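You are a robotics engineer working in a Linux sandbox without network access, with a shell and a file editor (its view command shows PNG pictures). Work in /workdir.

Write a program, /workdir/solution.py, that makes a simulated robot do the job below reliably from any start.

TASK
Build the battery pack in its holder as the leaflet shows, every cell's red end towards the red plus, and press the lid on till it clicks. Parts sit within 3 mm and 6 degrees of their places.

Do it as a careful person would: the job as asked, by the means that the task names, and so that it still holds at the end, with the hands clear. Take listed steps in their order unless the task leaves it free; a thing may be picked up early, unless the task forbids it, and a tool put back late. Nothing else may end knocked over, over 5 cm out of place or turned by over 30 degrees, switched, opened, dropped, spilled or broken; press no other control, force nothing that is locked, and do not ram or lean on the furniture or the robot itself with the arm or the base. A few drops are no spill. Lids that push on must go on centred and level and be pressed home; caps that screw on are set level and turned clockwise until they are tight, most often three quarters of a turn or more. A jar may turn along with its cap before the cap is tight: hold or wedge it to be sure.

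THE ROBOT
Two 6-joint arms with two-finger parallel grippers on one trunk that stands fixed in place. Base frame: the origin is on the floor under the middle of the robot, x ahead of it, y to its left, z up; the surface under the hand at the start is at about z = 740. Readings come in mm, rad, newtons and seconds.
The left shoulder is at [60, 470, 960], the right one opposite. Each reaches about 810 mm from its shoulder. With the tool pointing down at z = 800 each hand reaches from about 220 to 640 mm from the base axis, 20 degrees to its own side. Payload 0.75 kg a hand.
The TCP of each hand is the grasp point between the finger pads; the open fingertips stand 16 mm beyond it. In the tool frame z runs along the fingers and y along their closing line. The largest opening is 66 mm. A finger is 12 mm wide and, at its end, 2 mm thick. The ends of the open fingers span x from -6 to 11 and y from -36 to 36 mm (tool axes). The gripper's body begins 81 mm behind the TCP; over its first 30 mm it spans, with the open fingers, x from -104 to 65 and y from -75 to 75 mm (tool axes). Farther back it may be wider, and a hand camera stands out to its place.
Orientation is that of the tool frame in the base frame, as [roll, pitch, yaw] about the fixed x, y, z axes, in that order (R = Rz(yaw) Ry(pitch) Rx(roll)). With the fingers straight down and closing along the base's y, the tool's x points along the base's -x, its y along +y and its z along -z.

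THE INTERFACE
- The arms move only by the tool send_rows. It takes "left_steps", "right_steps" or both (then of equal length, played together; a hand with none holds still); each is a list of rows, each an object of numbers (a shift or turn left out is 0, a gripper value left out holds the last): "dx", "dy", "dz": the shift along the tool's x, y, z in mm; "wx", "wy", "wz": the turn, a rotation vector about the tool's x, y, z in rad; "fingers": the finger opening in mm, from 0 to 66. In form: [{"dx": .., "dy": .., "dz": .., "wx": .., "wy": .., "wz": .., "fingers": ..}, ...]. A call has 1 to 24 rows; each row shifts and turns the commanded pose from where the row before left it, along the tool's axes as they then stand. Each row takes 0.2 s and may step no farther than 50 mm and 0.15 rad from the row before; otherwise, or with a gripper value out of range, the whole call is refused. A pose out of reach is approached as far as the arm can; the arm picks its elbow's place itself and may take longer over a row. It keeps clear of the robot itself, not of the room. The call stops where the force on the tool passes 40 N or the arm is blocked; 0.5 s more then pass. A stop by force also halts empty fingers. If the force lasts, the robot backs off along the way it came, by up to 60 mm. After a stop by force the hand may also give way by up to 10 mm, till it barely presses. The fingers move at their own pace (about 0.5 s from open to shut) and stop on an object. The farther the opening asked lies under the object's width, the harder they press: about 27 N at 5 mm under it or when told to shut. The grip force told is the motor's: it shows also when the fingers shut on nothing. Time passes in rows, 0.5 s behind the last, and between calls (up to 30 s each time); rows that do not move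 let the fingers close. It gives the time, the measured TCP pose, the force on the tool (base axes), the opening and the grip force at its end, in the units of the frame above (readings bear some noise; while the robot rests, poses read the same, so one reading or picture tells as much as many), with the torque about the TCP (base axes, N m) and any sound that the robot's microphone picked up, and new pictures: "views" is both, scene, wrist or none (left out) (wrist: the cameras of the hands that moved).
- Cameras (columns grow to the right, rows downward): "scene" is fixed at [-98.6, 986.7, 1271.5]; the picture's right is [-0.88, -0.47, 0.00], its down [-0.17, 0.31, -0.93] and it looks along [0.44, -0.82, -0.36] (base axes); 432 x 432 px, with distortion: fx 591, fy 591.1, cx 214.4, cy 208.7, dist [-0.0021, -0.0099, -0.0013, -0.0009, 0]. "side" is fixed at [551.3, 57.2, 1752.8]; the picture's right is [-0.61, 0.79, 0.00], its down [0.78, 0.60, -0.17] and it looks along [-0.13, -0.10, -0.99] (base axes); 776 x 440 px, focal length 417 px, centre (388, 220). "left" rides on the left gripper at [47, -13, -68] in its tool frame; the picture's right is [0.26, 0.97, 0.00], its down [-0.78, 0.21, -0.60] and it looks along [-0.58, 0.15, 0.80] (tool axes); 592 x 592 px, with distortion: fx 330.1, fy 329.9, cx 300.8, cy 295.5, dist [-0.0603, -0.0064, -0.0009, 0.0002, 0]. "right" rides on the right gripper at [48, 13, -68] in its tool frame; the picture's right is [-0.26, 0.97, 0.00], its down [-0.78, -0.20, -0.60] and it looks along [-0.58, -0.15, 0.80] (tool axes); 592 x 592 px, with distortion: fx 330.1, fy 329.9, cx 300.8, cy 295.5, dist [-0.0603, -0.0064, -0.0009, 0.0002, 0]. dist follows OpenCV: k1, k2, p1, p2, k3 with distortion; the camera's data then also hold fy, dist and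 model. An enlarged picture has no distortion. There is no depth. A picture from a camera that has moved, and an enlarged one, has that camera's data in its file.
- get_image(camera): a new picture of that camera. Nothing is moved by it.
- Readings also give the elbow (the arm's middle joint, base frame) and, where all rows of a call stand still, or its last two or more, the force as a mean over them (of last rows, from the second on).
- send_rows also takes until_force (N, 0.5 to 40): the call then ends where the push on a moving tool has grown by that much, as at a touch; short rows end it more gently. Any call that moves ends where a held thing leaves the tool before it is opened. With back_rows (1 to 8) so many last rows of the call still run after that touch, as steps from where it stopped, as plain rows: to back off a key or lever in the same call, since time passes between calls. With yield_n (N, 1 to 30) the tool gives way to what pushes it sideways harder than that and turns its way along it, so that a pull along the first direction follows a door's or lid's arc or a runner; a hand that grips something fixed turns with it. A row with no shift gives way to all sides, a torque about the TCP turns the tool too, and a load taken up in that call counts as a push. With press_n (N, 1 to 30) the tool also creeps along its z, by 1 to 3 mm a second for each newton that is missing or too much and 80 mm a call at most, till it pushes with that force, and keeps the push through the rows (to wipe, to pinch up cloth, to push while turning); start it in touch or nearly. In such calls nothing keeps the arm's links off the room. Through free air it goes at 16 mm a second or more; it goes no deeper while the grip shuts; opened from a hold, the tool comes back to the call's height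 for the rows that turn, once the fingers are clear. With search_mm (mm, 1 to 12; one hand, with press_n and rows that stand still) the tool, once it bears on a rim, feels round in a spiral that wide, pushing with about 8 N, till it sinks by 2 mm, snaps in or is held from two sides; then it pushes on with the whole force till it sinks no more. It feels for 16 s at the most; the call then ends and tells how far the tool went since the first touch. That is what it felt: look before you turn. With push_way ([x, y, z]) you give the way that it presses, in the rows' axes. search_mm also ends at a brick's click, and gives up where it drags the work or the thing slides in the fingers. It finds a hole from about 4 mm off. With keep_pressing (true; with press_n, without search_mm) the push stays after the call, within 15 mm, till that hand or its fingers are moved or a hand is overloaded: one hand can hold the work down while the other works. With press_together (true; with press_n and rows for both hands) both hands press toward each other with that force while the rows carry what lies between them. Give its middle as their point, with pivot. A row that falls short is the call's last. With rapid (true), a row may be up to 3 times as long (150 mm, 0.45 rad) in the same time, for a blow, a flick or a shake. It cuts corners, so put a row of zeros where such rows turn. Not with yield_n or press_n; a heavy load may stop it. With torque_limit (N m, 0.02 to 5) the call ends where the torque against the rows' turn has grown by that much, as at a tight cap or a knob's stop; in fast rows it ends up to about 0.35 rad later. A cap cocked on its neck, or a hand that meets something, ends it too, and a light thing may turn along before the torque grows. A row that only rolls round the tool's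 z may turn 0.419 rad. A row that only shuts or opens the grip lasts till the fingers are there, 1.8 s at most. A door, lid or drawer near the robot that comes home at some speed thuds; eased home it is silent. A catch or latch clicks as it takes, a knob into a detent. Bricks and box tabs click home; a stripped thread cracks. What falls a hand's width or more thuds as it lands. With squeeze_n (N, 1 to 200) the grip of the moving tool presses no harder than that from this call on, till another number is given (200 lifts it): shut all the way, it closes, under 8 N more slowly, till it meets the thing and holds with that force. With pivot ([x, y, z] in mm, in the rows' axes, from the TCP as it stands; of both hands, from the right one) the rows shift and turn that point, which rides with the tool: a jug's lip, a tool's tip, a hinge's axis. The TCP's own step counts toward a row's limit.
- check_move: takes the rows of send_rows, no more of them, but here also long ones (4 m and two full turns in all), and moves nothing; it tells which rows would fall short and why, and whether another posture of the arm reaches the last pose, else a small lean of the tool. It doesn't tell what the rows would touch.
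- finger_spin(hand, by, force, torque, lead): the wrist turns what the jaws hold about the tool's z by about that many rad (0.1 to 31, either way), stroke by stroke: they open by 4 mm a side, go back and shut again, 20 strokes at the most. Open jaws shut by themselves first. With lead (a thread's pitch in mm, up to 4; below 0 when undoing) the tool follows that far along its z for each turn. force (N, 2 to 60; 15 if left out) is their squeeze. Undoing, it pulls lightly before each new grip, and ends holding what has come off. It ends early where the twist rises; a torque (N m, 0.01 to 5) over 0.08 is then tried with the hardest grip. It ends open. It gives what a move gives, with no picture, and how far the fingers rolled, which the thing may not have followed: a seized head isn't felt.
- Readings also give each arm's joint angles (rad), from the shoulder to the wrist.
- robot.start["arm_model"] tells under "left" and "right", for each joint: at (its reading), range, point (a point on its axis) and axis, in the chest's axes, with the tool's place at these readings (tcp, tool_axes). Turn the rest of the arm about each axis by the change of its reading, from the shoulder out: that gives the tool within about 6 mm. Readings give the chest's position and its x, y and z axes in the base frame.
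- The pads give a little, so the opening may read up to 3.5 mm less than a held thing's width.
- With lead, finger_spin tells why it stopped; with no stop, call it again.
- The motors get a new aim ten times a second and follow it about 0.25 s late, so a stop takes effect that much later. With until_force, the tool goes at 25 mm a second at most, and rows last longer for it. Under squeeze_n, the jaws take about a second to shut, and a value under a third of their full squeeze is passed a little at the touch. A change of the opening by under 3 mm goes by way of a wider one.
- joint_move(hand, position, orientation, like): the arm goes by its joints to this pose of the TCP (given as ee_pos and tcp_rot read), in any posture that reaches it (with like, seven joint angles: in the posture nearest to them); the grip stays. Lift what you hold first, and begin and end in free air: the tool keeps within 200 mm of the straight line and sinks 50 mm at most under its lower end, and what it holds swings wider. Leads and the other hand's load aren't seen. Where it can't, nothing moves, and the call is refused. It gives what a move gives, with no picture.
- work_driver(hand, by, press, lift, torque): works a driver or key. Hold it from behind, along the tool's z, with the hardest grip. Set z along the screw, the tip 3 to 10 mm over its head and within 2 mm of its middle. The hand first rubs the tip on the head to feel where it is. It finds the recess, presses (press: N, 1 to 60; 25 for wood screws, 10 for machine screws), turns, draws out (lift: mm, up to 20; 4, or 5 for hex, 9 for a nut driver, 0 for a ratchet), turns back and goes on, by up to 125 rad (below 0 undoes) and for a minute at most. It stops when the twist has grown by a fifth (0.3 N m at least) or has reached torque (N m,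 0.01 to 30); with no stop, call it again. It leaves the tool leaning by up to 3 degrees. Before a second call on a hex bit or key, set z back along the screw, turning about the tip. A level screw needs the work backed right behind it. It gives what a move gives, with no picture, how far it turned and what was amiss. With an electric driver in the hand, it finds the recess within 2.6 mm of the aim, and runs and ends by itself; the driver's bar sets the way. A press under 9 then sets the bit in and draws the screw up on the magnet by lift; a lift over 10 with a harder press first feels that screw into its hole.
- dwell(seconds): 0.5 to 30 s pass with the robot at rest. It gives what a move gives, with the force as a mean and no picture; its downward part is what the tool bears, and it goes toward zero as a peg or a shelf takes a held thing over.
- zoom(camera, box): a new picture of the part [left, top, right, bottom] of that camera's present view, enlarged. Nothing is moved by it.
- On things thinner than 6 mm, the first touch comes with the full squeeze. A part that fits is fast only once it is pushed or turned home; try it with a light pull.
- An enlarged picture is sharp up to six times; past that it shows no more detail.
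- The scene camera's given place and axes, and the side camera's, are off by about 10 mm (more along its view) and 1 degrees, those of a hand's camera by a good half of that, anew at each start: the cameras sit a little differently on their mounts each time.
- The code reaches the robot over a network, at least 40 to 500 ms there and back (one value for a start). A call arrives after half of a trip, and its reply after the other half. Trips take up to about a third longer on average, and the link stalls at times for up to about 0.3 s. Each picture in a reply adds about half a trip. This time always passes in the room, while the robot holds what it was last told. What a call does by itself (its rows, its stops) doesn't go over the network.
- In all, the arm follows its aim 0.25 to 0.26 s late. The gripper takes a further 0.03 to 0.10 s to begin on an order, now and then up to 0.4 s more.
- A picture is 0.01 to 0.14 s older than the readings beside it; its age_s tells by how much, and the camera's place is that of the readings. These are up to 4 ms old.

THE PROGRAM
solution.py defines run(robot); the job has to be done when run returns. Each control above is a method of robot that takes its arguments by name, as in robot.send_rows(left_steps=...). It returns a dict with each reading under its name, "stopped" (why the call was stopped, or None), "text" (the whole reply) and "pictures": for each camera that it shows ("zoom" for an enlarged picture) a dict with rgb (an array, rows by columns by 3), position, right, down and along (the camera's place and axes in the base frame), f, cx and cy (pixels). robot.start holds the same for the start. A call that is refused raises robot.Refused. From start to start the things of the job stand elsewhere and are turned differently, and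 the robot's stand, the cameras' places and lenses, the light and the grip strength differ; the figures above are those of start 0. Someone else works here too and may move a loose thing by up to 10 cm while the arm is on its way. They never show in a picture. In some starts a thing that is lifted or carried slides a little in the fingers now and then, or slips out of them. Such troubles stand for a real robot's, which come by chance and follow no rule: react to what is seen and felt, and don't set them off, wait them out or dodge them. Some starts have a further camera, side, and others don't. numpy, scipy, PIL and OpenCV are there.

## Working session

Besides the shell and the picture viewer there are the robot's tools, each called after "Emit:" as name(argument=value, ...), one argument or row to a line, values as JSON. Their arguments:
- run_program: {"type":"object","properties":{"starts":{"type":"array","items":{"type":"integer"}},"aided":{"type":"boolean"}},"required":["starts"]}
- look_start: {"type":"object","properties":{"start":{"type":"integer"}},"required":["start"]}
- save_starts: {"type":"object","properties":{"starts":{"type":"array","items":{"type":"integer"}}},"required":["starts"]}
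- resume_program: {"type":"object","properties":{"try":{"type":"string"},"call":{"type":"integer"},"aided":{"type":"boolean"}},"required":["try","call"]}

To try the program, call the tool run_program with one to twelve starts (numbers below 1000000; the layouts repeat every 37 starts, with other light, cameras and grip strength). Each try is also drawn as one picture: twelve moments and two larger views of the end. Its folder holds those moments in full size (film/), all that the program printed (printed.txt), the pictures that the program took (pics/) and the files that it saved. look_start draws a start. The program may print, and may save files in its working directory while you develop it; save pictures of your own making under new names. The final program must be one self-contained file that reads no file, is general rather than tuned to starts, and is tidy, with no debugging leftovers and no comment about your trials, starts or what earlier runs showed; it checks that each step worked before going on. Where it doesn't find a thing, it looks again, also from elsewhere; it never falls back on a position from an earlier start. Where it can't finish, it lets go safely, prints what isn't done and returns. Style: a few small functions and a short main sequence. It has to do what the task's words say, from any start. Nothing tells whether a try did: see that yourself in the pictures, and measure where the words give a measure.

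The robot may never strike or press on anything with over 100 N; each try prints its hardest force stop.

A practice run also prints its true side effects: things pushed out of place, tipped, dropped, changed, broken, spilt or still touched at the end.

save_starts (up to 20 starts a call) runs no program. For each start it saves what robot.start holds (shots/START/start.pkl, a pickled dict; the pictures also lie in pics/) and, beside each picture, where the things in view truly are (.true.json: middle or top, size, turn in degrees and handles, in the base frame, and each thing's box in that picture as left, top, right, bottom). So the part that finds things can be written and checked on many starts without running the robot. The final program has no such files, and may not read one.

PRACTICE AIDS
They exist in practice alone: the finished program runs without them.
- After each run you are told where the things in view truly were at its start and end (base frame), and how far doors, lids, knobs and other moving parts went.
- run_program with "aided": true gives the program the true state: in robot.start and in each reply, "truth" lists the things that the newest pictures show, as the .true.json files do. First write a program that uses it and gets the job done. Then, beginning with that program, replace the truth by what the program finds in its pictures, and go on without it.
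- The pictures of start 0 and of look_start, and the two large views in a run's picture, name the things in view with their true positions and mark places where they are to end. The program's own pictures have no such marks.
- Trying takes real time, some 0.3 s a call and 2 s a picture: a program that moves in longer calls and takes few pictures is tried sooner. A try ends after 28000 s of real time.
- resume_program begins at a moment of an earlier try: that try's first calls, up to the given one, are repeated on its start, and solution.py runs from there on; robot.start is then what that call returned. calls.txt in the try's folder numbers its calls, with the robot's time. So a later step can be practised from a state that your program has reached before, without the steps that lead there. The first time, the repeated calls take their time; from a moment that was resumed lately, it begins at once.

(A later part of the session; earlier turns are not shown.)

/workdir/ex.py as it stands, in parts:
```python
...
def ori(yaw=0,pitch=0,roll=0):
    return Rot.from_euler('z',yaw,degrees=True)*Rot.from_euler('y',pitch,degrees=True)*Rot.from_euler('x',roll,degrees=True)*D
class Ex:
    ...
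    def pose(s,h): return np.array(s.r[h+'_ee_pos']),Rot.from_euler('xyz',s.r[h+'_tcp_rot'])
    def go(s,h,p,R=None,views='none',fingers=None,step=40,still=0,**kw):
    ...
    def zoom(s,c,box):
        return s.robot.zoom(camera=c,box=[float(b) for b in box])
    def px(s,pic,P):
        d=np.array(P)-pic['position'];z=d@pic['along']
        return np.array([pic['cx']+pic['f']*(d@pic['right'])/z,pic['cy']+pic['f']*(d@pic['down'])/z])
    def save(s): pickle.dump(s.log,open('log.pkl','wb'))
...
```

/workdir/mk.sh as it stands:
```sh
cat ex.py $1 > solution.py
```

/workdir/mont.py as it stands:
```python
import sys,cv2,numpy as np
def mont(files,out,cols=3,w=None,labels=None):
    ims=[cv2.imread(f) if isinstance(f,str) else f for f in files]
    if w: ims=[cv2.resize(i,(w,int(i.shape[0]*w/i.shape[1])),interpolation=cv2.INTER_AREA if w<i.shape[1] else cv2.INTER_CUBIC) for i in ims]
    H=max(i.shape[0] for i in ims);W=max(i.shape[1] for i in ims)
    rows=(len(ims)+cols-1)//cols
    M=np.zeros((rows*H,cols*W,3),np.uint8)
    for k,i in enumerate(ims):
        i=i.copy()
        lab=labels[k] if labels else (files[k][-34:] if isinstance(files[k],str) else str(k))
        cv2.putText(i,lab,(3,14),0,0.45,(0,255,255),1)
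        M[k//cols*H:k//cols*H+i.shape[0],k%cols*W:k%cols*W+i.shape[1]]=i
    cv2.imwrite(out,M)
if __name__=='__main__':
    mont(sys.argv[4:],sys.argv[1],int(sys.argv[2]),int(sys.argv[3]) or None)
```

View /workdir/tmp/m.png

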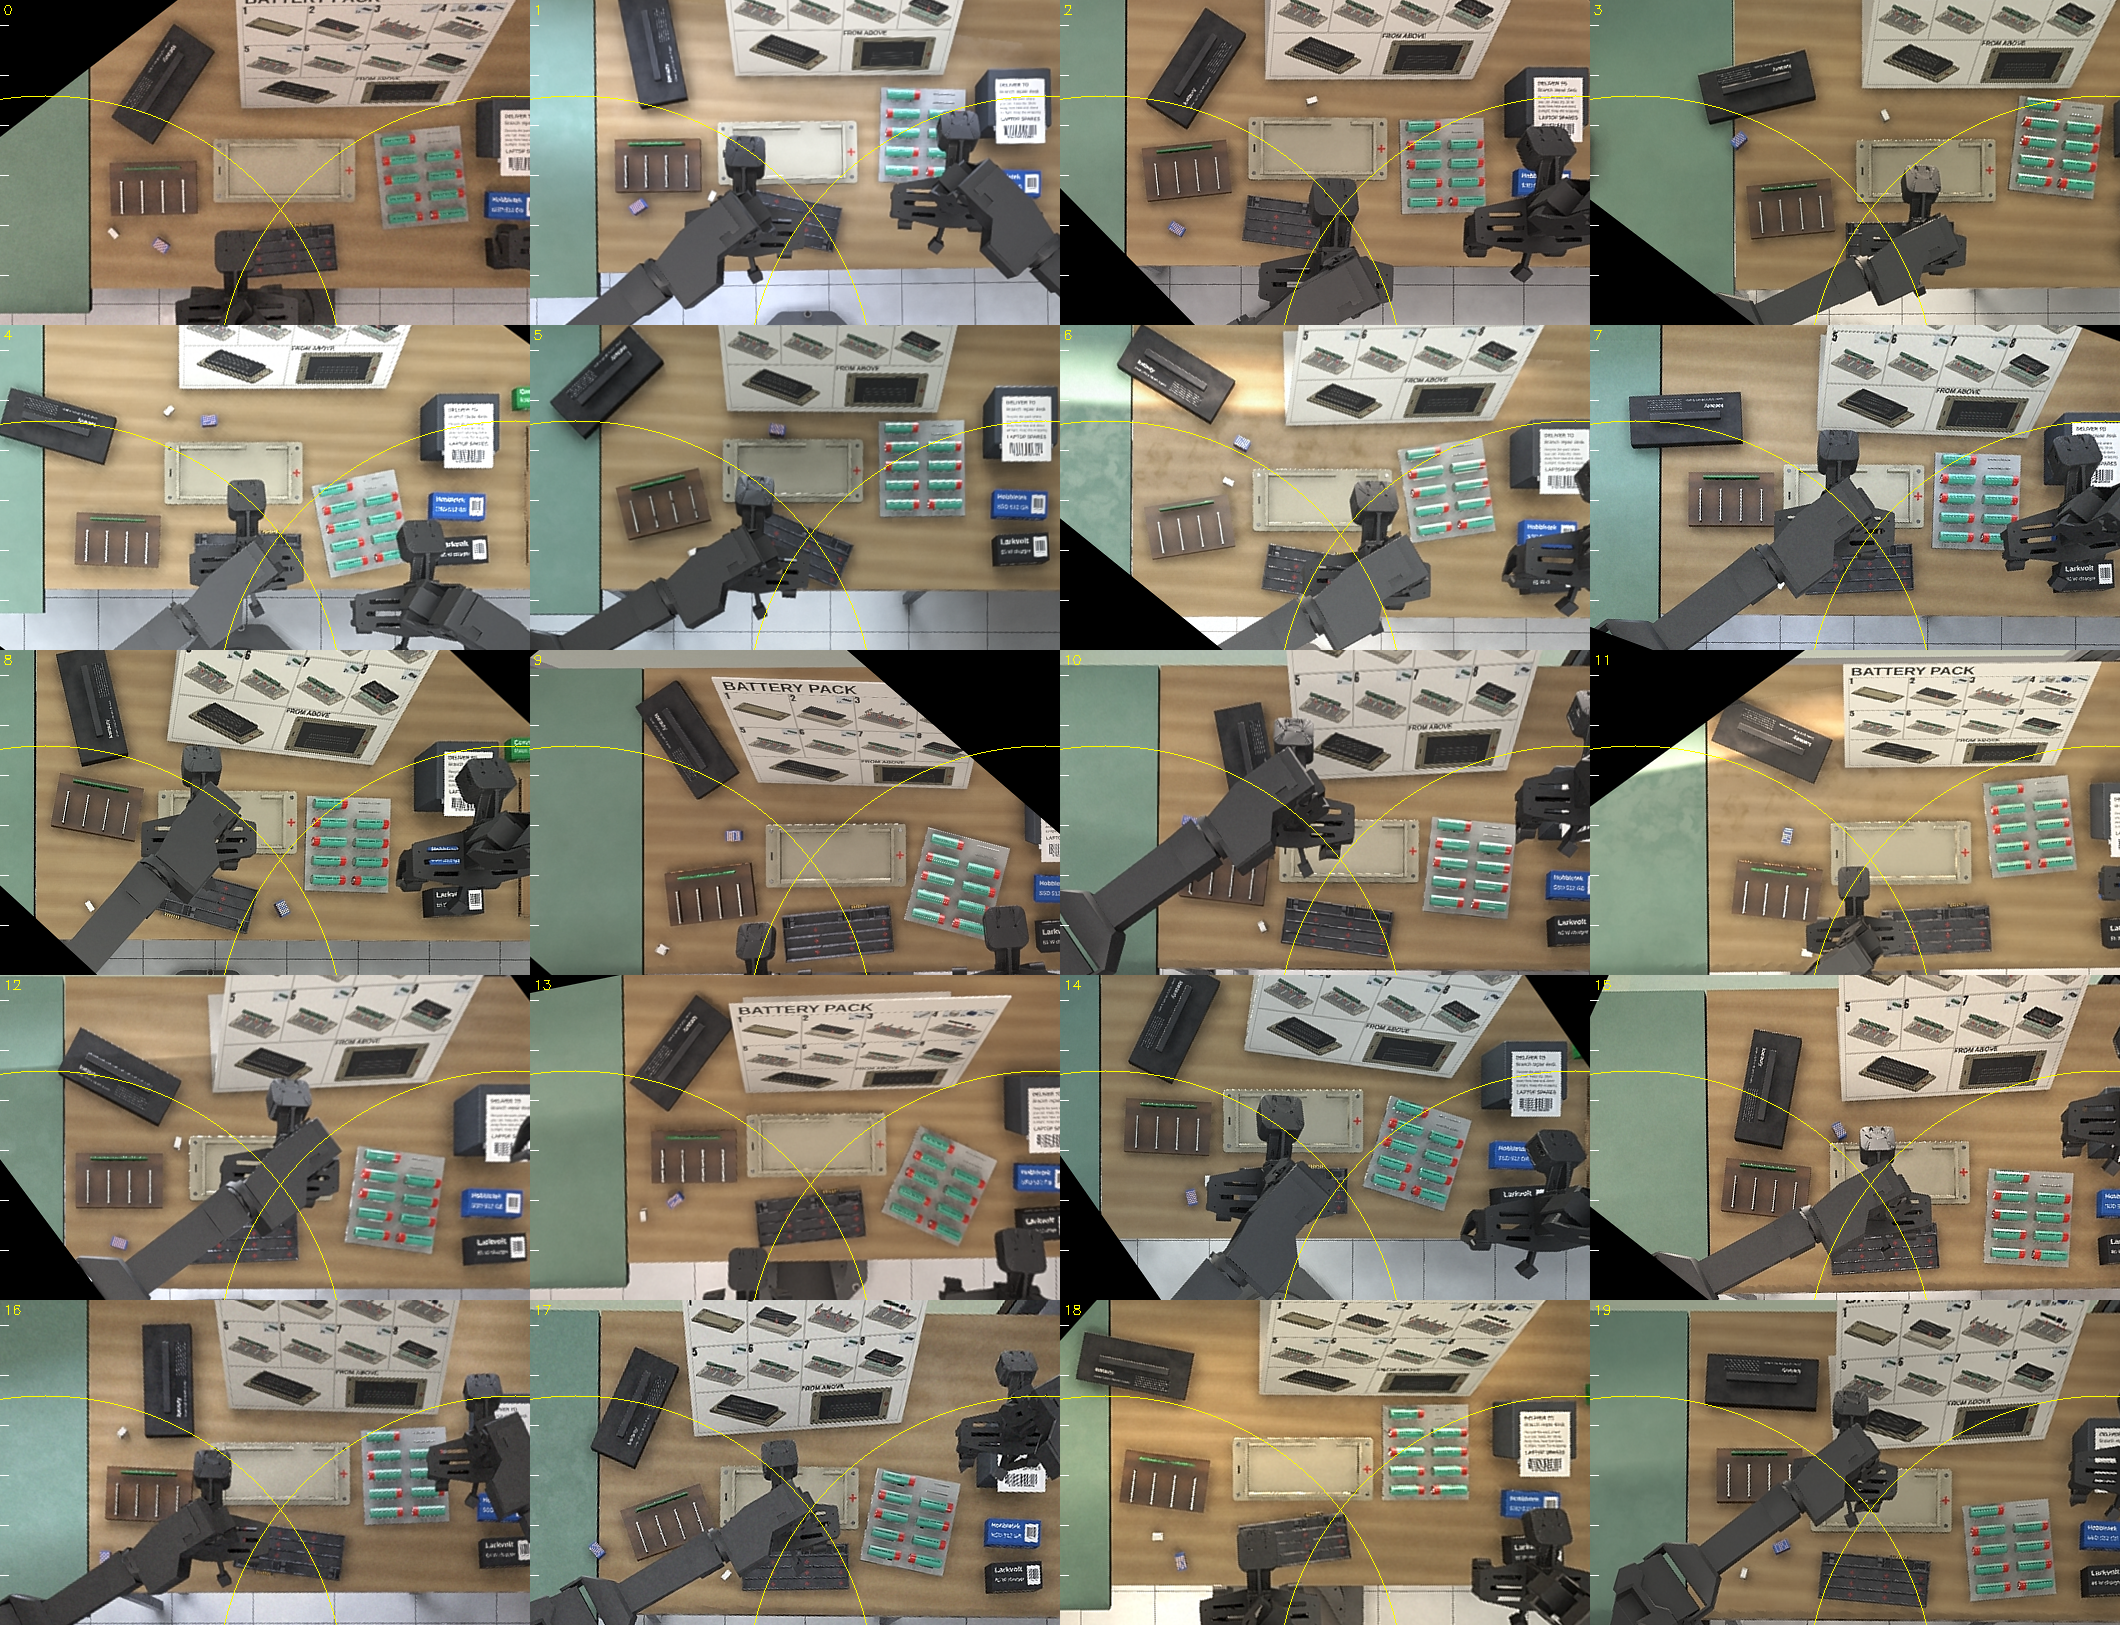

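View /workdir/tmp/m2.png

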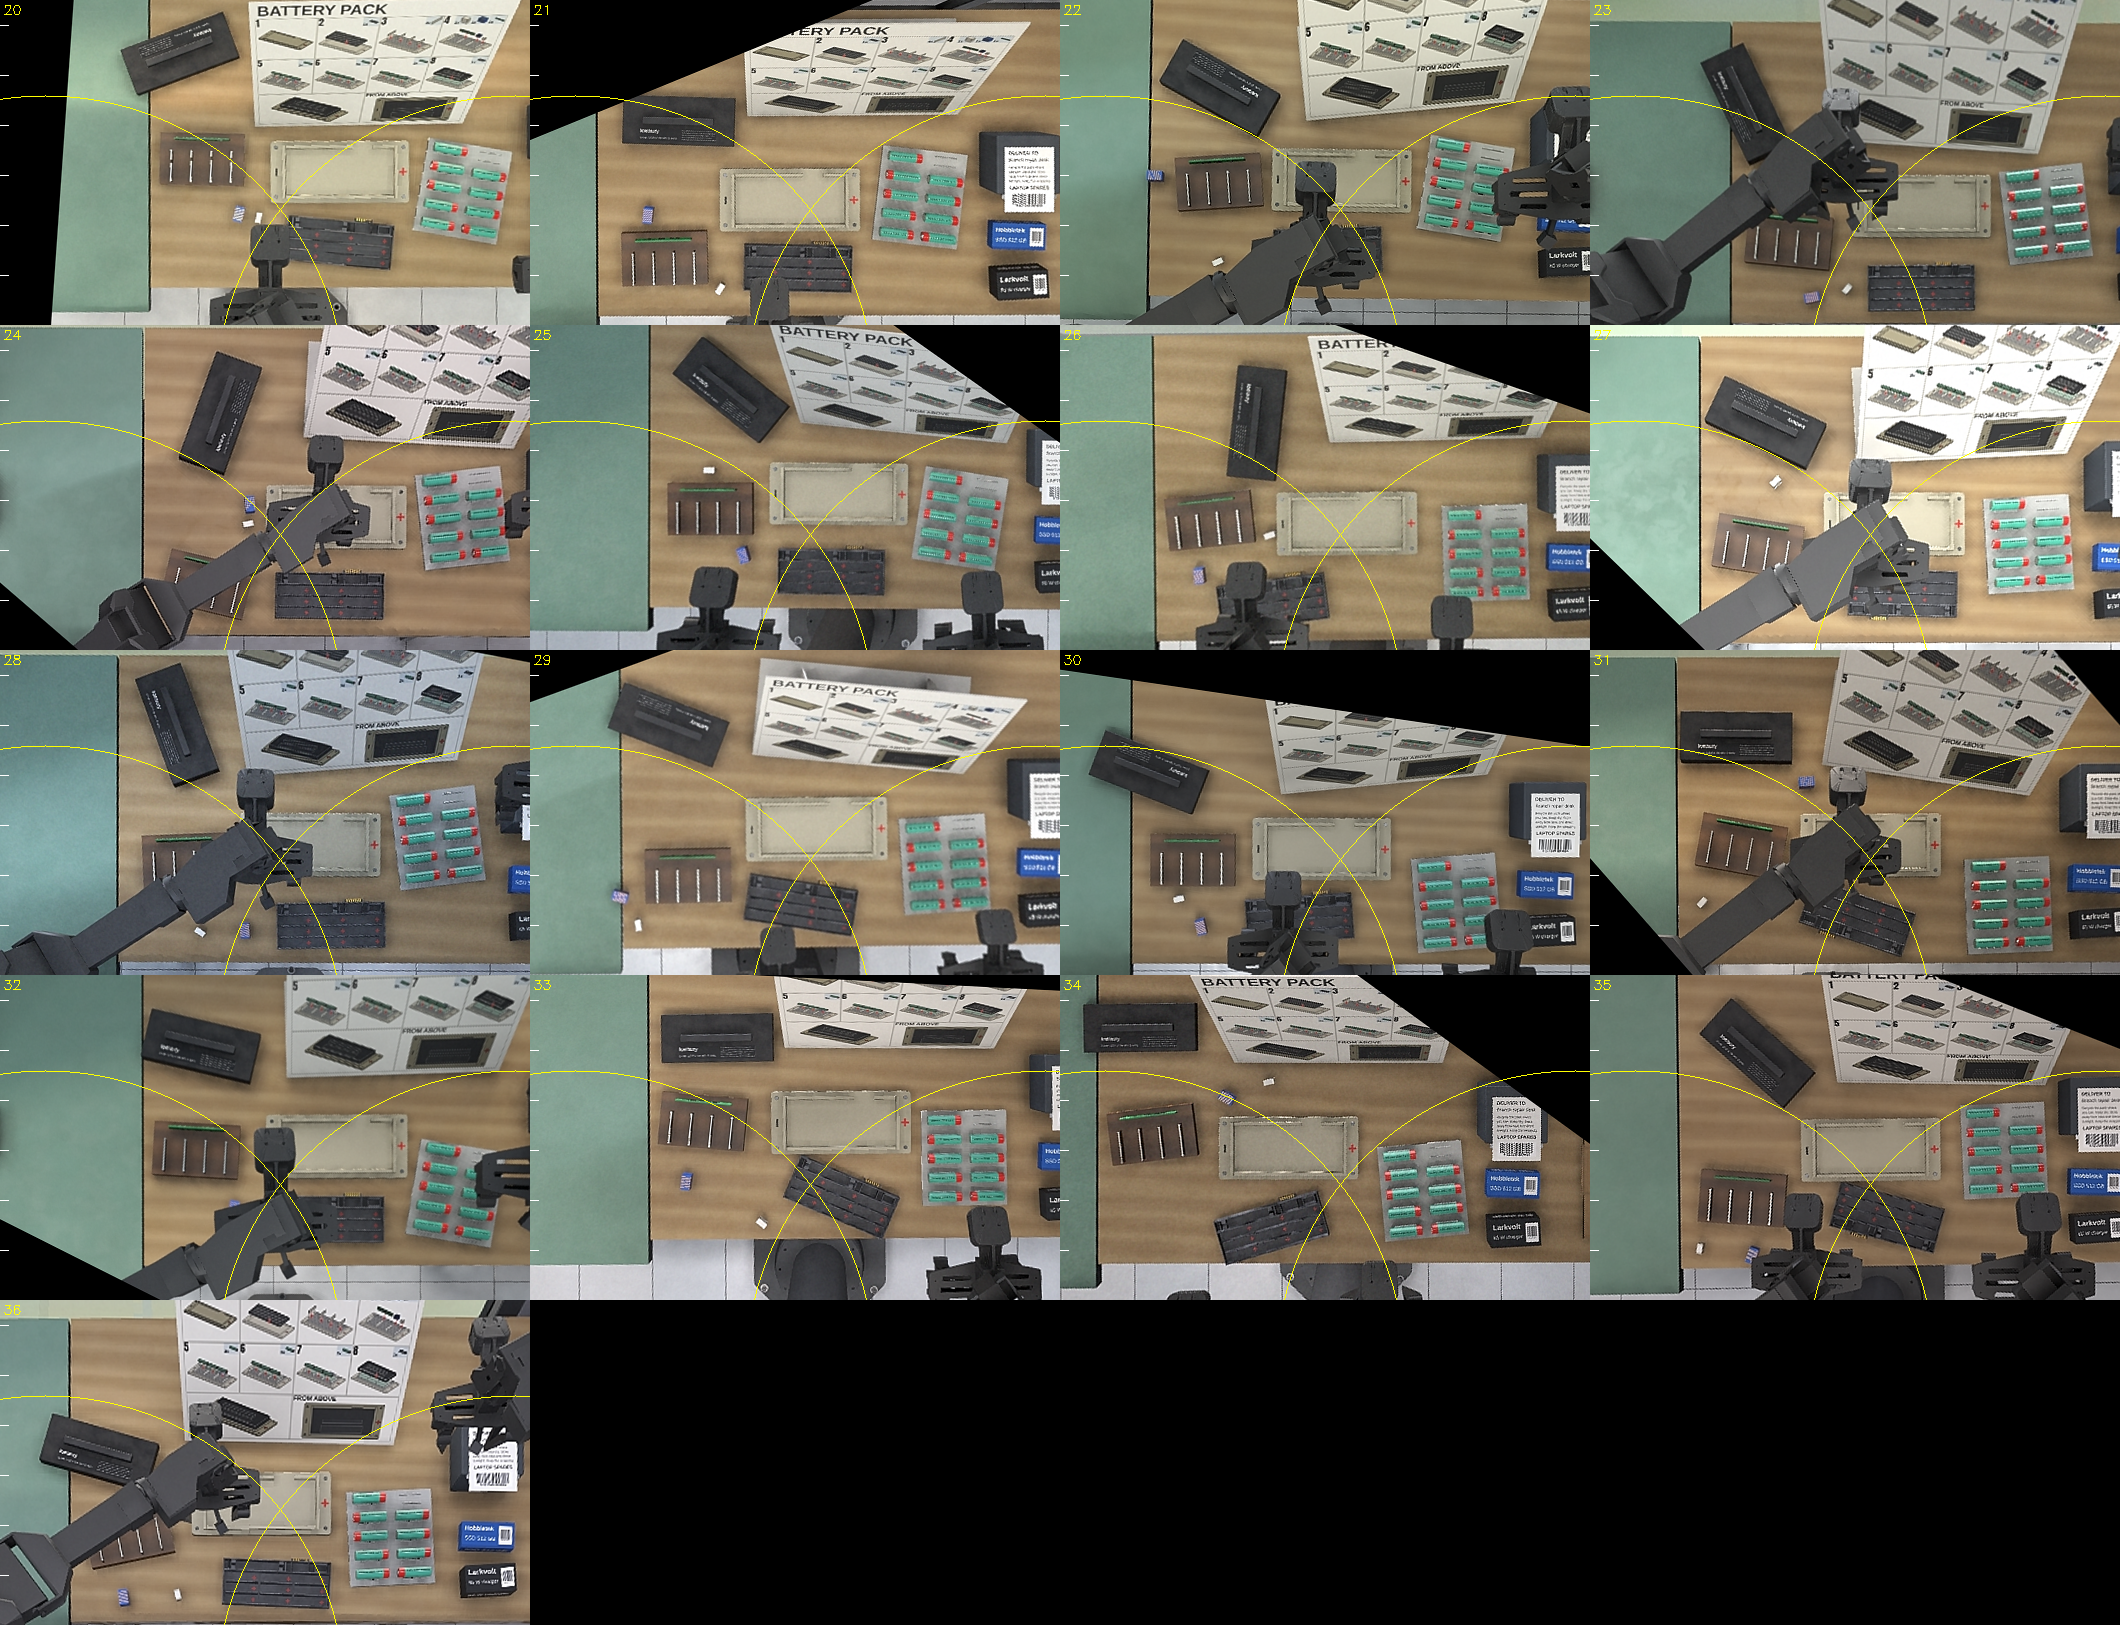

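```bash
cd /workdir
cat > e1.py <<'E'
def run(robot):
    e=Ex(robot)
    def rd(tag):
        r=e.r;q,Q=e.pose('left');p,R=e.cmd['left']
        print('   ',tag,r['t'],(q-p).round(1),r['left_joint angles'],r['left_force'],r['left_moment'])
    e.go('left',[380,120,830],ori(0,0));rd('')
    for k in range(3):
        e.r=robot.dwell(seconds=2);rd('dwell')
    e.r=robot.send_rows(left_steps=[dict(dx=0)]*3);rd('zero')
    e.r=robot.send_rows(left_steps=[dict(dx=0)]*3);rd('zero')
    p=np.array([380,120,830.])
    for ax in range(3):
        for d in [1,1,1,1,2,2,4,4,-1,-1,-2,-2,-2,-2,-2,-4,-4,-4]:
            p[ax]+=d;e.go('left',p)
    e.save()
    e.go('left',[400,200,830],ori(0,0),views='scene');
    pic=e.r['pictures']['scene'];c=e.px(pic,[400,200,920]);e.zoom('scene',[c[0]-90,c[1]-90,c[0]+90,c[1]+90])
    e.go('left',[400,200,830],ori(30,0));e.zoom('scene',[c[0]-90,c[1]-90,c[0]+90,c[1]+90])
    e.go('left',[400,200,830],ori(-60,0),fingers=18);e.zoom('scene',[c[0]-90,c[1]-90,c[0]+90,c[1]+90])
    print(pic['position'])
E
sh mk.sh e1.py
```

```text
(no output)
```

Emit:
run_program(
  starts=[0],
)

```text
start 0: the program ran to its end; ended at 79 s after 66 calls; force stops 0; side effects: none; picture: runs/007_start0/film.png
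truly, at the start (base frame, mm): grey pack shell middle [347.0, -3.0, 746.0], turned -85.0 degrees; nickel contact plate middle [454.0, 308.0, 755.0], turned -89.0 degrees; nickel contact plate middle [455.0, 268.0, 755.0], turned -89.0 degrees; nickel contact plate middle [456.0, 228.0, 755.0], turned -89.0 degrees; nickel contact plate middle [456.0, 188.0, 755.0], turned -89.0 degrees; green guard board middle [510.0, 249.0, 755.0], turned -89.0 degrees; blue pack connector middle [358.0, 233.0, 749.0], turned 56.0 degrees; white thermal cutout middle [383.0, 326.0, 748.0], turned -137.0 degrees; lithium cell middle [413.0, -246.0, 755.0], turned -85.0 degrees; lithium cell middle [420.0, -330.0, 755.0], turned 95.0 degrees; lithium cell middle [450.0, -242.0, 755.0], turned -85.0 degrees; lithium cell middle [458.0, -326.0, 755.0], turned -85.0 degrees; lithium cell middle [488.0, -239.0, 755.0], turned 95.0 degrees; lithium cell middle [496.0, -323.0, 755.0], turned -85.0 degrees; lithium cell middle [526.0, -235.0, 755.0], turned 95.0 degrees; lithium cell middle [534.0, -319.0, 755.0], turned -85.0 degrees
truly, at the end (base frame, mm): grey pack shell middle [347.0, -3.0, 746.0], turned -85.0 degrees; nickel contact plate middle [454.0, 308.0, 755.0], turned -89.0 degrees; nickel contact plate middle [455.0, 268.0, 755.0], turned -89.0 degrees; nickel contact plate middle [456.0, 228.0, 755.0], turned -89.0 degrees; nickel contact plate middle [456.0, 188.0, 755.0], turned -89.0 degrees; green guard board middle [510.0, 249.0, 755.0], turned -89.0 degrees; blue pack connector middle [358.0, 233.0, 749.0], turned 56.0 degrees; white thermal cutout middle [383.0, 326.0, 748.0], turned -137.0 degrees; lithium cell middle [413.0, -246.0, 755.0], turned -85.0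 degrees; lithium cell middle [420.0, -330.0, 755.0], turned 95.0 degrees; lithium cell middle [450.0, -242.0, 755.0], turned -85.0 degrees; lithium cell middle [458.0, -326.0, 755.0], turned -85.0 degrees; lithium cell middle [488.0, -239.0, 755.0], turned 95.0 degrees; lithium cell middle [496.0, -323.0, 755.0], turned -85.0 degrees; lithium cell middle [526.0, -235.0, 755.0], turned 95.0 degrees; lithium cell middle [534.0, -319.0, 755.0], turned -85.0 degrees
e
left cmd [372. 124. 830.] err [-0.1  1.9  0. ] [-0.21  0.17 -0.21] F [-8.2, 10.3, -1.8] op 65.9 None
left cmd [372. 120. 830.] err [0.6 1.1 3.8] [-0.61 -0.11 -0.21] F [-10.2, 11.4, 0.7] op 65.9 None
left cmd [372. 116. 830.] err [0.7 1.  4.4] [-0.72 -0.17 -0.09] F [-11.5, 11.3, -0.1] op 65.9 None
left cmd [372. 112. 830.] err [0.8 1.1 4.5] [-0.61 -0.11 -0.09] F [-11.3, 14.2, 0.3] op 65.9 None
left cmd [372. 112. 831.] err [0.6 0.7 3.4] [-0.61 -0.11 -0.09] F [-10.3, 12.0, 1.2] op 65.9 None
left cmd [372. 112. 832.] err [0.4 0.8 2.6] [-0.49  0.   -0.09] F [-10.0, 12.3, -1.1] op 65.9 None
left cmd [372. 112. 833.] err [0.3 0.8 1.8] [-0.49  0.   -0.09] F [-7.5, 10.2, -1.0] op 65.9 None
left cmd [372. 112. 834.] err [0.2 0.7 1. ] [-0.38  0.11 -0.09] F [-8.8, 10.3, -1.7] op 65.9 None
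left cmd [372. 112. 836.] err [ 0.1  0.8 -0.8] [-0.32  0.11 -0.09] F [-6.6, 7.3, -2.7] op 65.9 None
left cmd [372. 112. 838.] err [-0.5  1.4 -2.6] [-0.09  0.29 -0.09] F [-6.4, 7.6, -1.9] op 65.9 None
left cmd [372. 112. 842.] err [-1.3  2.8 -5.9] [ 0.32  0.57 -0.09] F [-6.7, 7.9, -4.9] op 65.9 None
left cmd [372. 112. 846.] err [-1.8  3.  -8.8] [ 0.49  0.86 -0.09] F [-4.8, 5.3, -5.4] op 65.9 None
left cmd [372. 112. 845.] err [-1.5  2.7 -7.1] [ 0.38  0.8  -0.09] F [-4.6, 5.4, -4.9] op 65.9 None
left cmd [372. 112. 844.] err [-1.3  2.4 -5.8] [ 0.38  0.8  -0.09] F [-4.3, 4.4, -3.8] op 65.9 None
left cmd [372. 112. 842.] err [-1.2  2.2 -3.7] [ 0.44  0.69 -0.09] F [0.0, -0.6, -0.9] op 65.9 None
left cmd [372. 112. 840.] err [-0.4  1.5 -1.3] [ 0.21  0.63 -0.09] F [0.8, -0.5, -0.5] op 65.9 None
left cmd [372. 112. 838.] err [0.4 0.7 0.6] [-0.09  0.29 -0.09] F [1.3, -1.3, 1.6] op 65.9 None
left cmd [372. 112. 836.] err [0.9 0.  2.4] [-0.26  0.11 -0.09] F [3.3, -1.1, 1.6] op 65.9 None
left cmd [372. 112. 834.] err [ 1.8 -1.1  4.5] [-0.61 -0.11 -0.09] F [3.3, -2.5, 3.0] op 65.9 None
left cmd [372. 112. 830.] err [ 2.4 -2.1  7.9] [-0.89 -0.4  -0.09] F [3.1, -2.7, 5.1] op 65.9 None
left cmd [372. 112. 826.] err [ 2.4 -2.1  8.7] [-1.01 -0.4  -0.09] F [3.5, -4.0, 5.2] op 65.9 None
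left cmd [372. 112. 822.] err [ 2.2 -2.2  9.1] [-0.89 -0.4  -0.09] F [2.4, -1.5, 3.6] op 65.9 None
left cmd [400. 200. 830.] err [-2.7 -1.9 -7.4] [ 0.21  0.97 -0.09] F [12.7, -9.6, -4.3] op 65.9 None
left cmd [400. 200. 830.] err [-2.9 -0.7 -7.4] [ 0.33  0.98 -0.41] F [3.3, -3.0, -5.9] op 65.9 None
left cmd [400. 200. 830.] err [-2.6 -0.5 -6.7] [0.23 0.97 0.38] F [9.2, -7.4, -3.7] op 17.9 None
[ -98.6  986.7 1271.5]
```

```bash
cd /workdir; head -30 runs/007_start0/printed.txt;  python3 mont.py tmp/m.png 3 640 runs/007_start0/pics/*zoom.png
```

```text
left cmd [380. 120. 830.] err [ 2.1 -4.5 11.4] [-0.89 -0.51 -0.1 ] F [2.8, -3.2, 4.9] op 65.9 None
     1.9 [ 2.1 -4.5 11.4] [0.831, 0.564, 0.0, 1.496, 0.005, 1.066, 0.826] [2.8, -3.2, 4.9] [0.3, 0.16, 0.01]
    dwell 4.8 [ 2.2 -3.2  9. ] [0.829, 0.565, 0.0, 1.499, 0.005, 1.059, 0.824] [1.0, -2.7, 5.0] [0.31, 0.19, -0.02]
    dwell 7.6 [ 1.8 -3.   8.3] [0.829, 0.567, 0.0, 1.501, 0.005, 1.059, 0.824] [0.9, -1.1, 5.2] [0.25, 0.15, -0.02]
    dwell 10.5 [ 1.9 -2.6  7.5] [0.829, 0.567, 0.0, 1.503, 0.005, 1.059, 0.824] [-1.1, -0.4, 2.8] [0.19, 0.09, 0.0]
    zero 11.9 [ 1.8 -2.5  7.2] [0.829, 0.567, 0.0, 1.503, 0.005, 1.059, 0.824] [-1.6, 0.2, 3.6] [0.17, 0.11, 0.02]
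    zero 13.4 [ 1.7 -2.5  7.1] [0.829, 0.569, 0.0, 1.503, 0.005, 1.059, 0.824] [-0.8, 1.0, 3.4] [0.17, 0.06, -0.02]
left cmd [381. 120. 830.] err [ 0.7 -2.4  6.8] [-0.72 -0.23 -0.09] F [-3.9, 2.9, 3.4] op 65.9 None
left cmd [382. 120. 830.] err [ 0.3 -1.6  6.1] [-0.61 -0.23 -0.09] F [-4.1, 3.5, 3.5] op 65.9 None
left cmd [383. 120. 830.] err [-0.3 -0.8  4.9] [-0.49 -0.11 -0.09] F [-8.5, 7.7, 1.7] op 65.9 None
left cmd [384. 120. 830.] err [-1.  -0.8  4.7] [-0.49 -0.11 -0.09] F [-7.2, 7.4, 2.6] op 65.9 None
left cmd [386. 120. 830.] err [-1.5 -0.3  4.3] [-0.49 -0.11 -0.09] F [-11.8, 11.6, 0.8] op 65.9 None
left cmd [388. 120. 830.] err [-1.1 -0.7  4. ] [-0.61 -0.23 -0.09] F [-12.8, 11.8, 0.8] op 65.9 None
left cmd [392. 120. 830.] err [-0.5 -0.4  4.8] [-0.61 -0.23 -0.09] F [-11.8, 11.8, 0.1] op 65.9 None
left cmd [396. 120. 830.] err [-0.8 -1.   4.9] [-0.61 -0.23 -0.09] F [-13.0, 11.8, 0.0] op 65.9 None
left cmd [395. 120. 830.] err [ 0.5 -1.2  5. ] [-0.61 -0.23 -0.09] F [-7.8, 7.2, 1.8] op 65.9 None
left cmd [394. 120. 830.] err [ 1.6 -1.2  5. ] [-0.61 -0.23 -0.09] F [-4.3, 5.9, 1.6] op 65.9 None
left cmd [392. 120. 830.] err [ 3.3 -1.   4.1] [-0.61 -0.23 -0.09] F [4.9, -5.6, 3.6] op 65.9 None
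left cmd [390. 120. 830.] err [ 2.7 -1.   2.4] [-0.38  0.   -0.21] F [6.4, -6.6, 2.7] op 65.9 None
left cmd [388. 120. 830.] err [ 2.4 -0.4  0.3] [-0.21  0.23 -0.21] F [6.5, -5.9, 1.8] op 65.9 None
left cmd [386. 120. 830.] err [ 1.8  0.4 -2.1] [-0.09  0.29 -0.21] F [8.9, -8.3, 1.1] op 65.9 None
left cmd [384. 120. 830.] err [ 1.   1.2 -4.6] [ 0.09  0.52 -0.09] F [10.7, -10.8, -1.0] op 65.9 None
left cmd [380. 120. 830.] err [ 0.8  1.2 -7.3] [ 0.38  0.8  -0.21] F [10.8, -12.2, -1.9] op 65.9 None
left cmd [376. 120. 830.] err [ -0.2   2.6 -10.4] [ 0.67  0.97 -0.21] F [13.1, -13.2, -3.3] op 65.9 None
left cmd [372. 120. 830.] err [  0.2   1.6 -10.5] [ 0.67  0.97 -0.21] F [12.6, -13.6, -3.9] op 65.9 None
left cmd [372. 121. 830.] err [ -0.2   1.  -10.3] [ 0.61  0.97 -0.21] F [11.8, -13.5, -4.0] op 65.9 None
left cmd [372. 122. 830.] err [-0.8  0.7 -9.8] [ 0.61  0.97 -0.21] F [12.5, -13.0, -3.6] op 65.9 None
left cmd [372. 123. 830.] err [-0.9 -0.1 -9.7] [ 0.61  0.92 -0.21] F [10.5, -12.0, -4.4] op 65.9 None
left cmd [372. 124. 830.] err [ -1.   -0.2 -10.1] [ 0.61  0.92 -0.1 ] F [12.5, -14.4, -4.5] op 65.9 None
left cmd [372. 126. 830.] err [-1.1 -0.5 -9.6] [ 0.61  0.97 -0.1 ] F [12.2, -13.4, -2.6] op 65.9 None
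```

View /workdir/tmp/m.png

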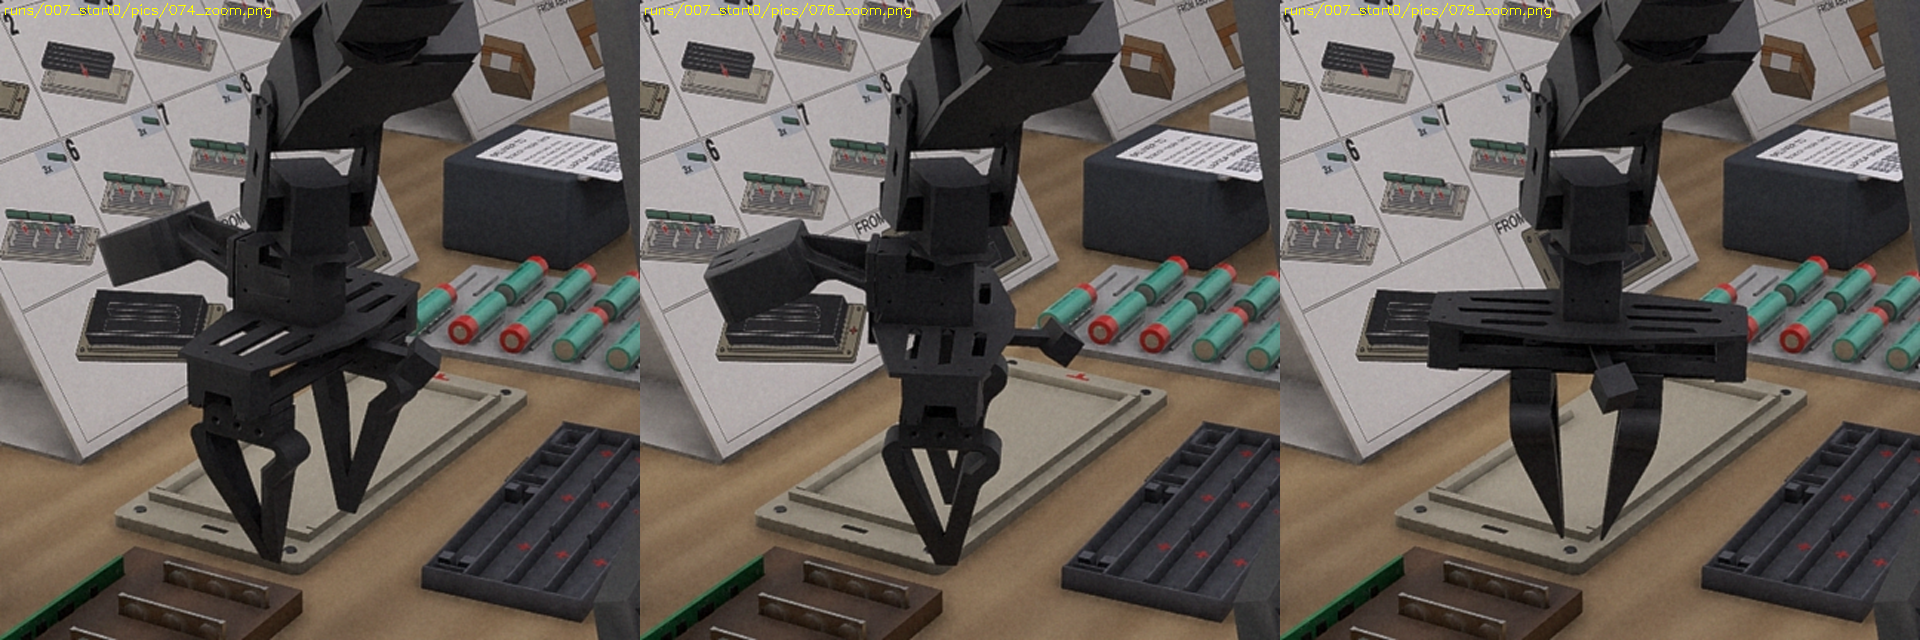

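```bash
cd /workdir; ls runs/007_start0; cat > kin.py <<'E'
import numpy as np
from scipy.spatial.transform import Rotation as Rot
def rx(a): c,s=np.cos(a),np.sin(a);return np.array([[1,0,0],[0,c,-s],[0,s,c]])
def ry(a): c,s=np.cos(a),np.sin(a);return np.array([[c,0,s],[0,1,0],[-s,0,c]])
def rz(a): c,s=np.cos(a),np.sin(a);return np.array([[c,-s,0],[s,c,0],[0,0,1]])
E
python3 - <<'E'
import pickle,numpy as np
from scipy.spatial.transform import Rotation as Rot
np.set_printoptions(precision=4,suppress=True,linewidth=170)
st=pickle.load(open('shots/0/start.pkl','rb'))
def fk(m,q):
    R=np.eye(3);p=np.zeros(3)
    for a,at,pt,ax in zip(q,m['at'],m['point'],m['axis']):
        ax=np.array(ax,float)
        if not ax.any(): continue
        Q=Rot.from_rotvec(ax/np.linalg.norm(ax)*(a-at)).as_matrix()
        p=p+R@(np.array(pt)-Q@pt);R=R@Q
    return p+R@m['tcp']+[0,0,960],R@np.array(m['tool_axes']).T
for h in('left','right'):
    m=st['arm_model'][h]
    # home pose
    R=np.eye(3);p=np.zeros(3)
    for at,pt,ax in zip(m['at'],m['point'],m['axis']):
        ax=np.array(ax,float)
        if not ax.any(): continue
        print(h,(p+R@pt).round(1),(R@ax).round(4))
        Q=Rot.from_rotvec(ax/np.linalg.norm(ax)*(0-at)).as_matrix()
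        p=p+R@(np.array(pt)-Q@pt);R=R@Q
    print(fk(m,np.zeros(7)))
m=st['arm_model']['left']
L=pickle.load(open('runs/007_start0/log.pkl','rb'))+pickle.load(open('runs/006_start30/log.pkl','rb'))[1:]
for _,h,p,R,r in L[::4]+L[-6:]:
    P,Q=fk(m,r['left_joint angles'])
    print((P-r['left_ee_pos']).round(1),(Rot.from_matrix(Q)*Rot.from_euler('xyz',r['left_tcp_rot']).inv()).as_rotvec())
E
```

```text
calls.txt
film
film.png
log.pkl
pics
printed.txt
solution.py
left [ 60. 470. -48.] [ 0.  0. -1.]
left [ 60. 470.   0.] [0. 1. 0.]
left [119.5 470.  300. ] [ 0.  1. -0.]
left [119.5 470.  500. ] [ 0.0001  0.0001 -1.    ]
left [119.5 469.9 600. ] [-0.  1.  0.]
left [119.5 470.  704.7] [ 0.0001  0.     -1.    ]
(array([ 119.4428,  469.9537, 1759.7018]), array([[ 1.    ,  0.0008, -0.0009],
       [-0.0008,  1.    , -0.    ],
       [ 0.0009,  0.    ,  1.    ]]))
right [  60.  -470.   -48.1] [0. 0. 1.]
right [  60. -470.   -0.] [0.     1.0001 0.    ]
right [ 119.6 -470.   300. ] [ 0.      1.0001 -0.    ]
right [ 119.5 -470.   499.9] [-0. -0.  1.]
right [ 119.6 -470.1  599.9] [0.0001 1.     0.0001]
right [ 119.5 -470.   704.6] [-0.0001 -0.      1.    ]
(array([ 119.3879, -470.0636, 1759.6275]), array([[ 1.    , -0.0007, -0.0009],
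       [ 0.0007,  1.    , -0.    ],
       [ 0.0009,  0.    ,  1.    ]]))
[-0.1  0.4 -0.3] [ 0.0011  0.0008 -0.0003]
[-0.8 -0.5 -0.3] [-0.0004  0.0011 -0.0013]
[ 0.  -0.1 -0.3] [0.0001 0.0016 0.0006]
[ 0.  -0.3  0.3] [-0.0017 -0.0003  0.0006]
[-0.5 -0.4 -0.4] [0.0005 0.0001 0.0008]
[-0.2 -0.1  0.2] [-0.0003 -0.0004  0.001 ]
[ 0.  -0.4  0.1] [-0.0004 -0.0003 -0.001 ]
[-0.4  0.4 -0.3] [0.001  0.0011 0.0011]
[ 0.1 -0.2  0.1] [-0.0007  0.0002  0.0009]
[0.3 0.1 0.5] [-0.0014 -0.0013  0.0008]
[ 0.1 -0.   0.7] [-0.0009 -0.0013 -0.0013]
[-0.   0.1  0.3] [-0.0004 -0.0004  0.0007]
[ 0.1 -0.2  0.1] [-0.0014 -0.0016  0.0006]
[ 0.1  0.3 -0.1] [-0.0002  0.0004  0.0007]
[0.2 0.1 0.6] [ 0.0004 -0.0016  0.0001]
[0.3 0.1 0.2] [-0.0005 -0.0002 -0.0004]
[ 0.1  0.5 -0.1] [0.0012 0.     0.0004]
[0.2 0.1 0.6] [ 0.0004 -0.0016  0.0001]
[ 0.3 -0.7  0.4] [-0.0021 -0.0015 -0.001 ]
[0.2 0.1 0.5] [-0.0001 -0.0014  0.0009]
[-0.4  0.2 -0.1] [0.0005 0.0015 0.0009]
[0.3 0.1 0.2] [-0.0005 -0.0002 -0.0004]
```

```bash
cd /workdir
cat > kin.py <<'E'
import numpy as np, cv2, pickle
from scipy.spatial.transform import Rotation as Rot
def rx(a): c,s=np.cos(a),np.sin(a);return np.array([[1,0,0],[0,c,-s],[0,s,c]])
def ry(a): c,s=np.cos(a),np.sin(a);return np.array([[c,0,s],[0,1,0],[-s,0,c]])
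def rz(a): c,s=np.cos(a),np.sin(a);return np.array([[c,-s,0],[s,c,0],[0,0,1]])
SG={'left':-1,'right':1}
def fk(h,q):
    s=SG[h];R=rz(s*q[0])@ry(q[1]);p=np.array([60,-470*s,960])+R@[59.5,0,300]
    R=R@ry(q[2]);p=p+R@[0,0,300];R=R@rz(s*q[3])@ry(q[4])@rz(s*q[5])
    return p+R@[0,0,199.7],R
def ik(h,p,R,near=None):
    s=SG[h];w=p-R@[0,0,199.7]-[60,-470*s,960];d=np.linalg.norm(w);a=np.hypot(59.5,300);o=np.arctan2(59.5,300)
    if d>a+300-0.01: return None
    e=np.arccos((d*d-a*a-300**2)/(2*a*300))
    q1=np.arctan2(w[1],w[0]);q2=np.arctan2(np.hypot(w[0],w[1]),w[2])-np.arctan2(300*np.sin(e),a+300*np.cos(e))-o
    q3=e+o;M=(rz(q1)@ry(q2+q3)).T@R
    return np.array([s*q1,q2,q3,s*np.arctan2(M[1,2],M[0,2]),np.arccos(M[2,2]),s*np.arctan2(M[2,1],-M[2,0])])
D0=np.diag([-1.,1,-1])
def ori(yaw=0,pitch=0,roll=0): return rz(np.radians(yaw))@rx(np.radians(roll))@ry(np.radians(pitch))@D0
def rv(R): return Rot.from_matrix(R).as_rotvec()
def vr(v): return Rot.from_rotvec(v).as_matrix()
def rpose(r,h): return np.array(r[h+'_ee_pos']),Rot.from_euler('xyz',r[h+'_tcp_rot']).as_matrix()
def rq(r,h): return np.array(r[h+'_joint angles'])[[0,1,3,4,5,6]]
E
cat > ex.py <<'E'
class Ex:
    def __init__(s,robot):
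        s.robot=robot;s.r=robot.start;s.q={h:rq(s.r,h) for h in SG};s.log=[]
    def rows(s,h,qs,fingers=None):
        out=[];p0,R0=fk(h,s.q[h])
        for q in qs:
            p,R=fk(h,q);d=R0.T@(p-p0);w=rv(R0.T@R);p0,R0=p,R
            out.append(dict(zip(('dx','dy','dz','wx','wy','wz'),map(float,[*d,*w]))))
            if fingers is not None: out[-1]['fingers']=fingers
        s.q[h]=qs[-1];return out
    def goq(s,h,q,views='none',fingers=None,still=0,**kw):
        q0=s.q[h];n=1
        while True:
            qs=[q0+(q-q0)*k/n for k in range(n+1)];P=[fk(h,x) for x in qs]
            if all(np.linalg.norm(a[0]-b[0])<45 and np.linalg.norm(rv(a[1].T@b[1]))<0.145 for a,b in zip(P,P[1:])):break
            n+=1
        rows=s.rows(h,qs[1:]+[q]*still,fingers)
        while rows:
            s.r=s.robot.send_rows(**{h+'_steps':rows[:24]},views=views if len(rows)<=24 else 'none',**kw);rows=rows[24:]
        s.log.append(dict(h=h,q0=q0,q=q,n=n,r=s.r))
        print(h,'err',((ik(h,*rpose(s.r,h))-q)*1000).round(0),'dq',((q-q0)*1000).round(),'F',s.r[h+'_force'],s.r['stopped'])
        return s.r
    def go(s,h,p,R,**kw): return s.goq(h,ik(h,np.array(p,float),R),**kw)
    def zoom(s,c,box):
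        r=s.robot.zoom(camera=c,box=[float(b) for b in box]);s.log.append(dict(h=c,zoom=box,r=r));return r
    def px(s,pic,P):
        d=np.array(P)-pic['position'];z=d@pic['along']
        return np.array([pic['cx']+pic['f']*(d@pic['right'])/z,pic['cy']+pic['f']*(d@pic['down'])/z])
    def save(s): pickle.dump((s.robot.start,s.log),open('log.pkl','wb'))
E
echo 'cat kin.py ex.py $1 > solution.py' > mk.sh
cat > e1.py <<'E'
def run(robot):
    e=Ex(robot);rng=np.random.default_rng(0)
    S=np.array([t for t in robot.start['truth'] if 'shell' in t['name']][0]['centre'])
    for h,o in(('left','right'),('right','left')):
        e.go(o,[300,SG[o]*-380,980],ori())
        poses=[]
        while len(poses)<26:
            R=ori(rng.choice([0,0,180,90,-90])+rng.uniform(-20,20),rng.uniform(-25,35),rng.uniform(-15,15))
            cam=np.array([47,13*SG[h],-68.]);d=np.array([-0.2,-0.1*SG[h],0.97])+rng.uniform(-.1,.1,3)
            p=S-R@(cam+d*rng.uniform(190,280));q=ik(h,p,R)
            if q is None or q[2]<0.5 or p[2]<835 or abs(q[5])>2.9 or q[4]>2.1 or q[4]<0.4 or p[0]<200: continue
            poses.append(q)
        poses.sort(key=lambda q:q[5])
        for q in poses: e.goq(h,q,views='wrist',still=2)
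        e.go(h,[330,SG[h]*-250,980],ori())
    e.save()
E
sh mk.sh e1.py
```

```text
(no output)
```

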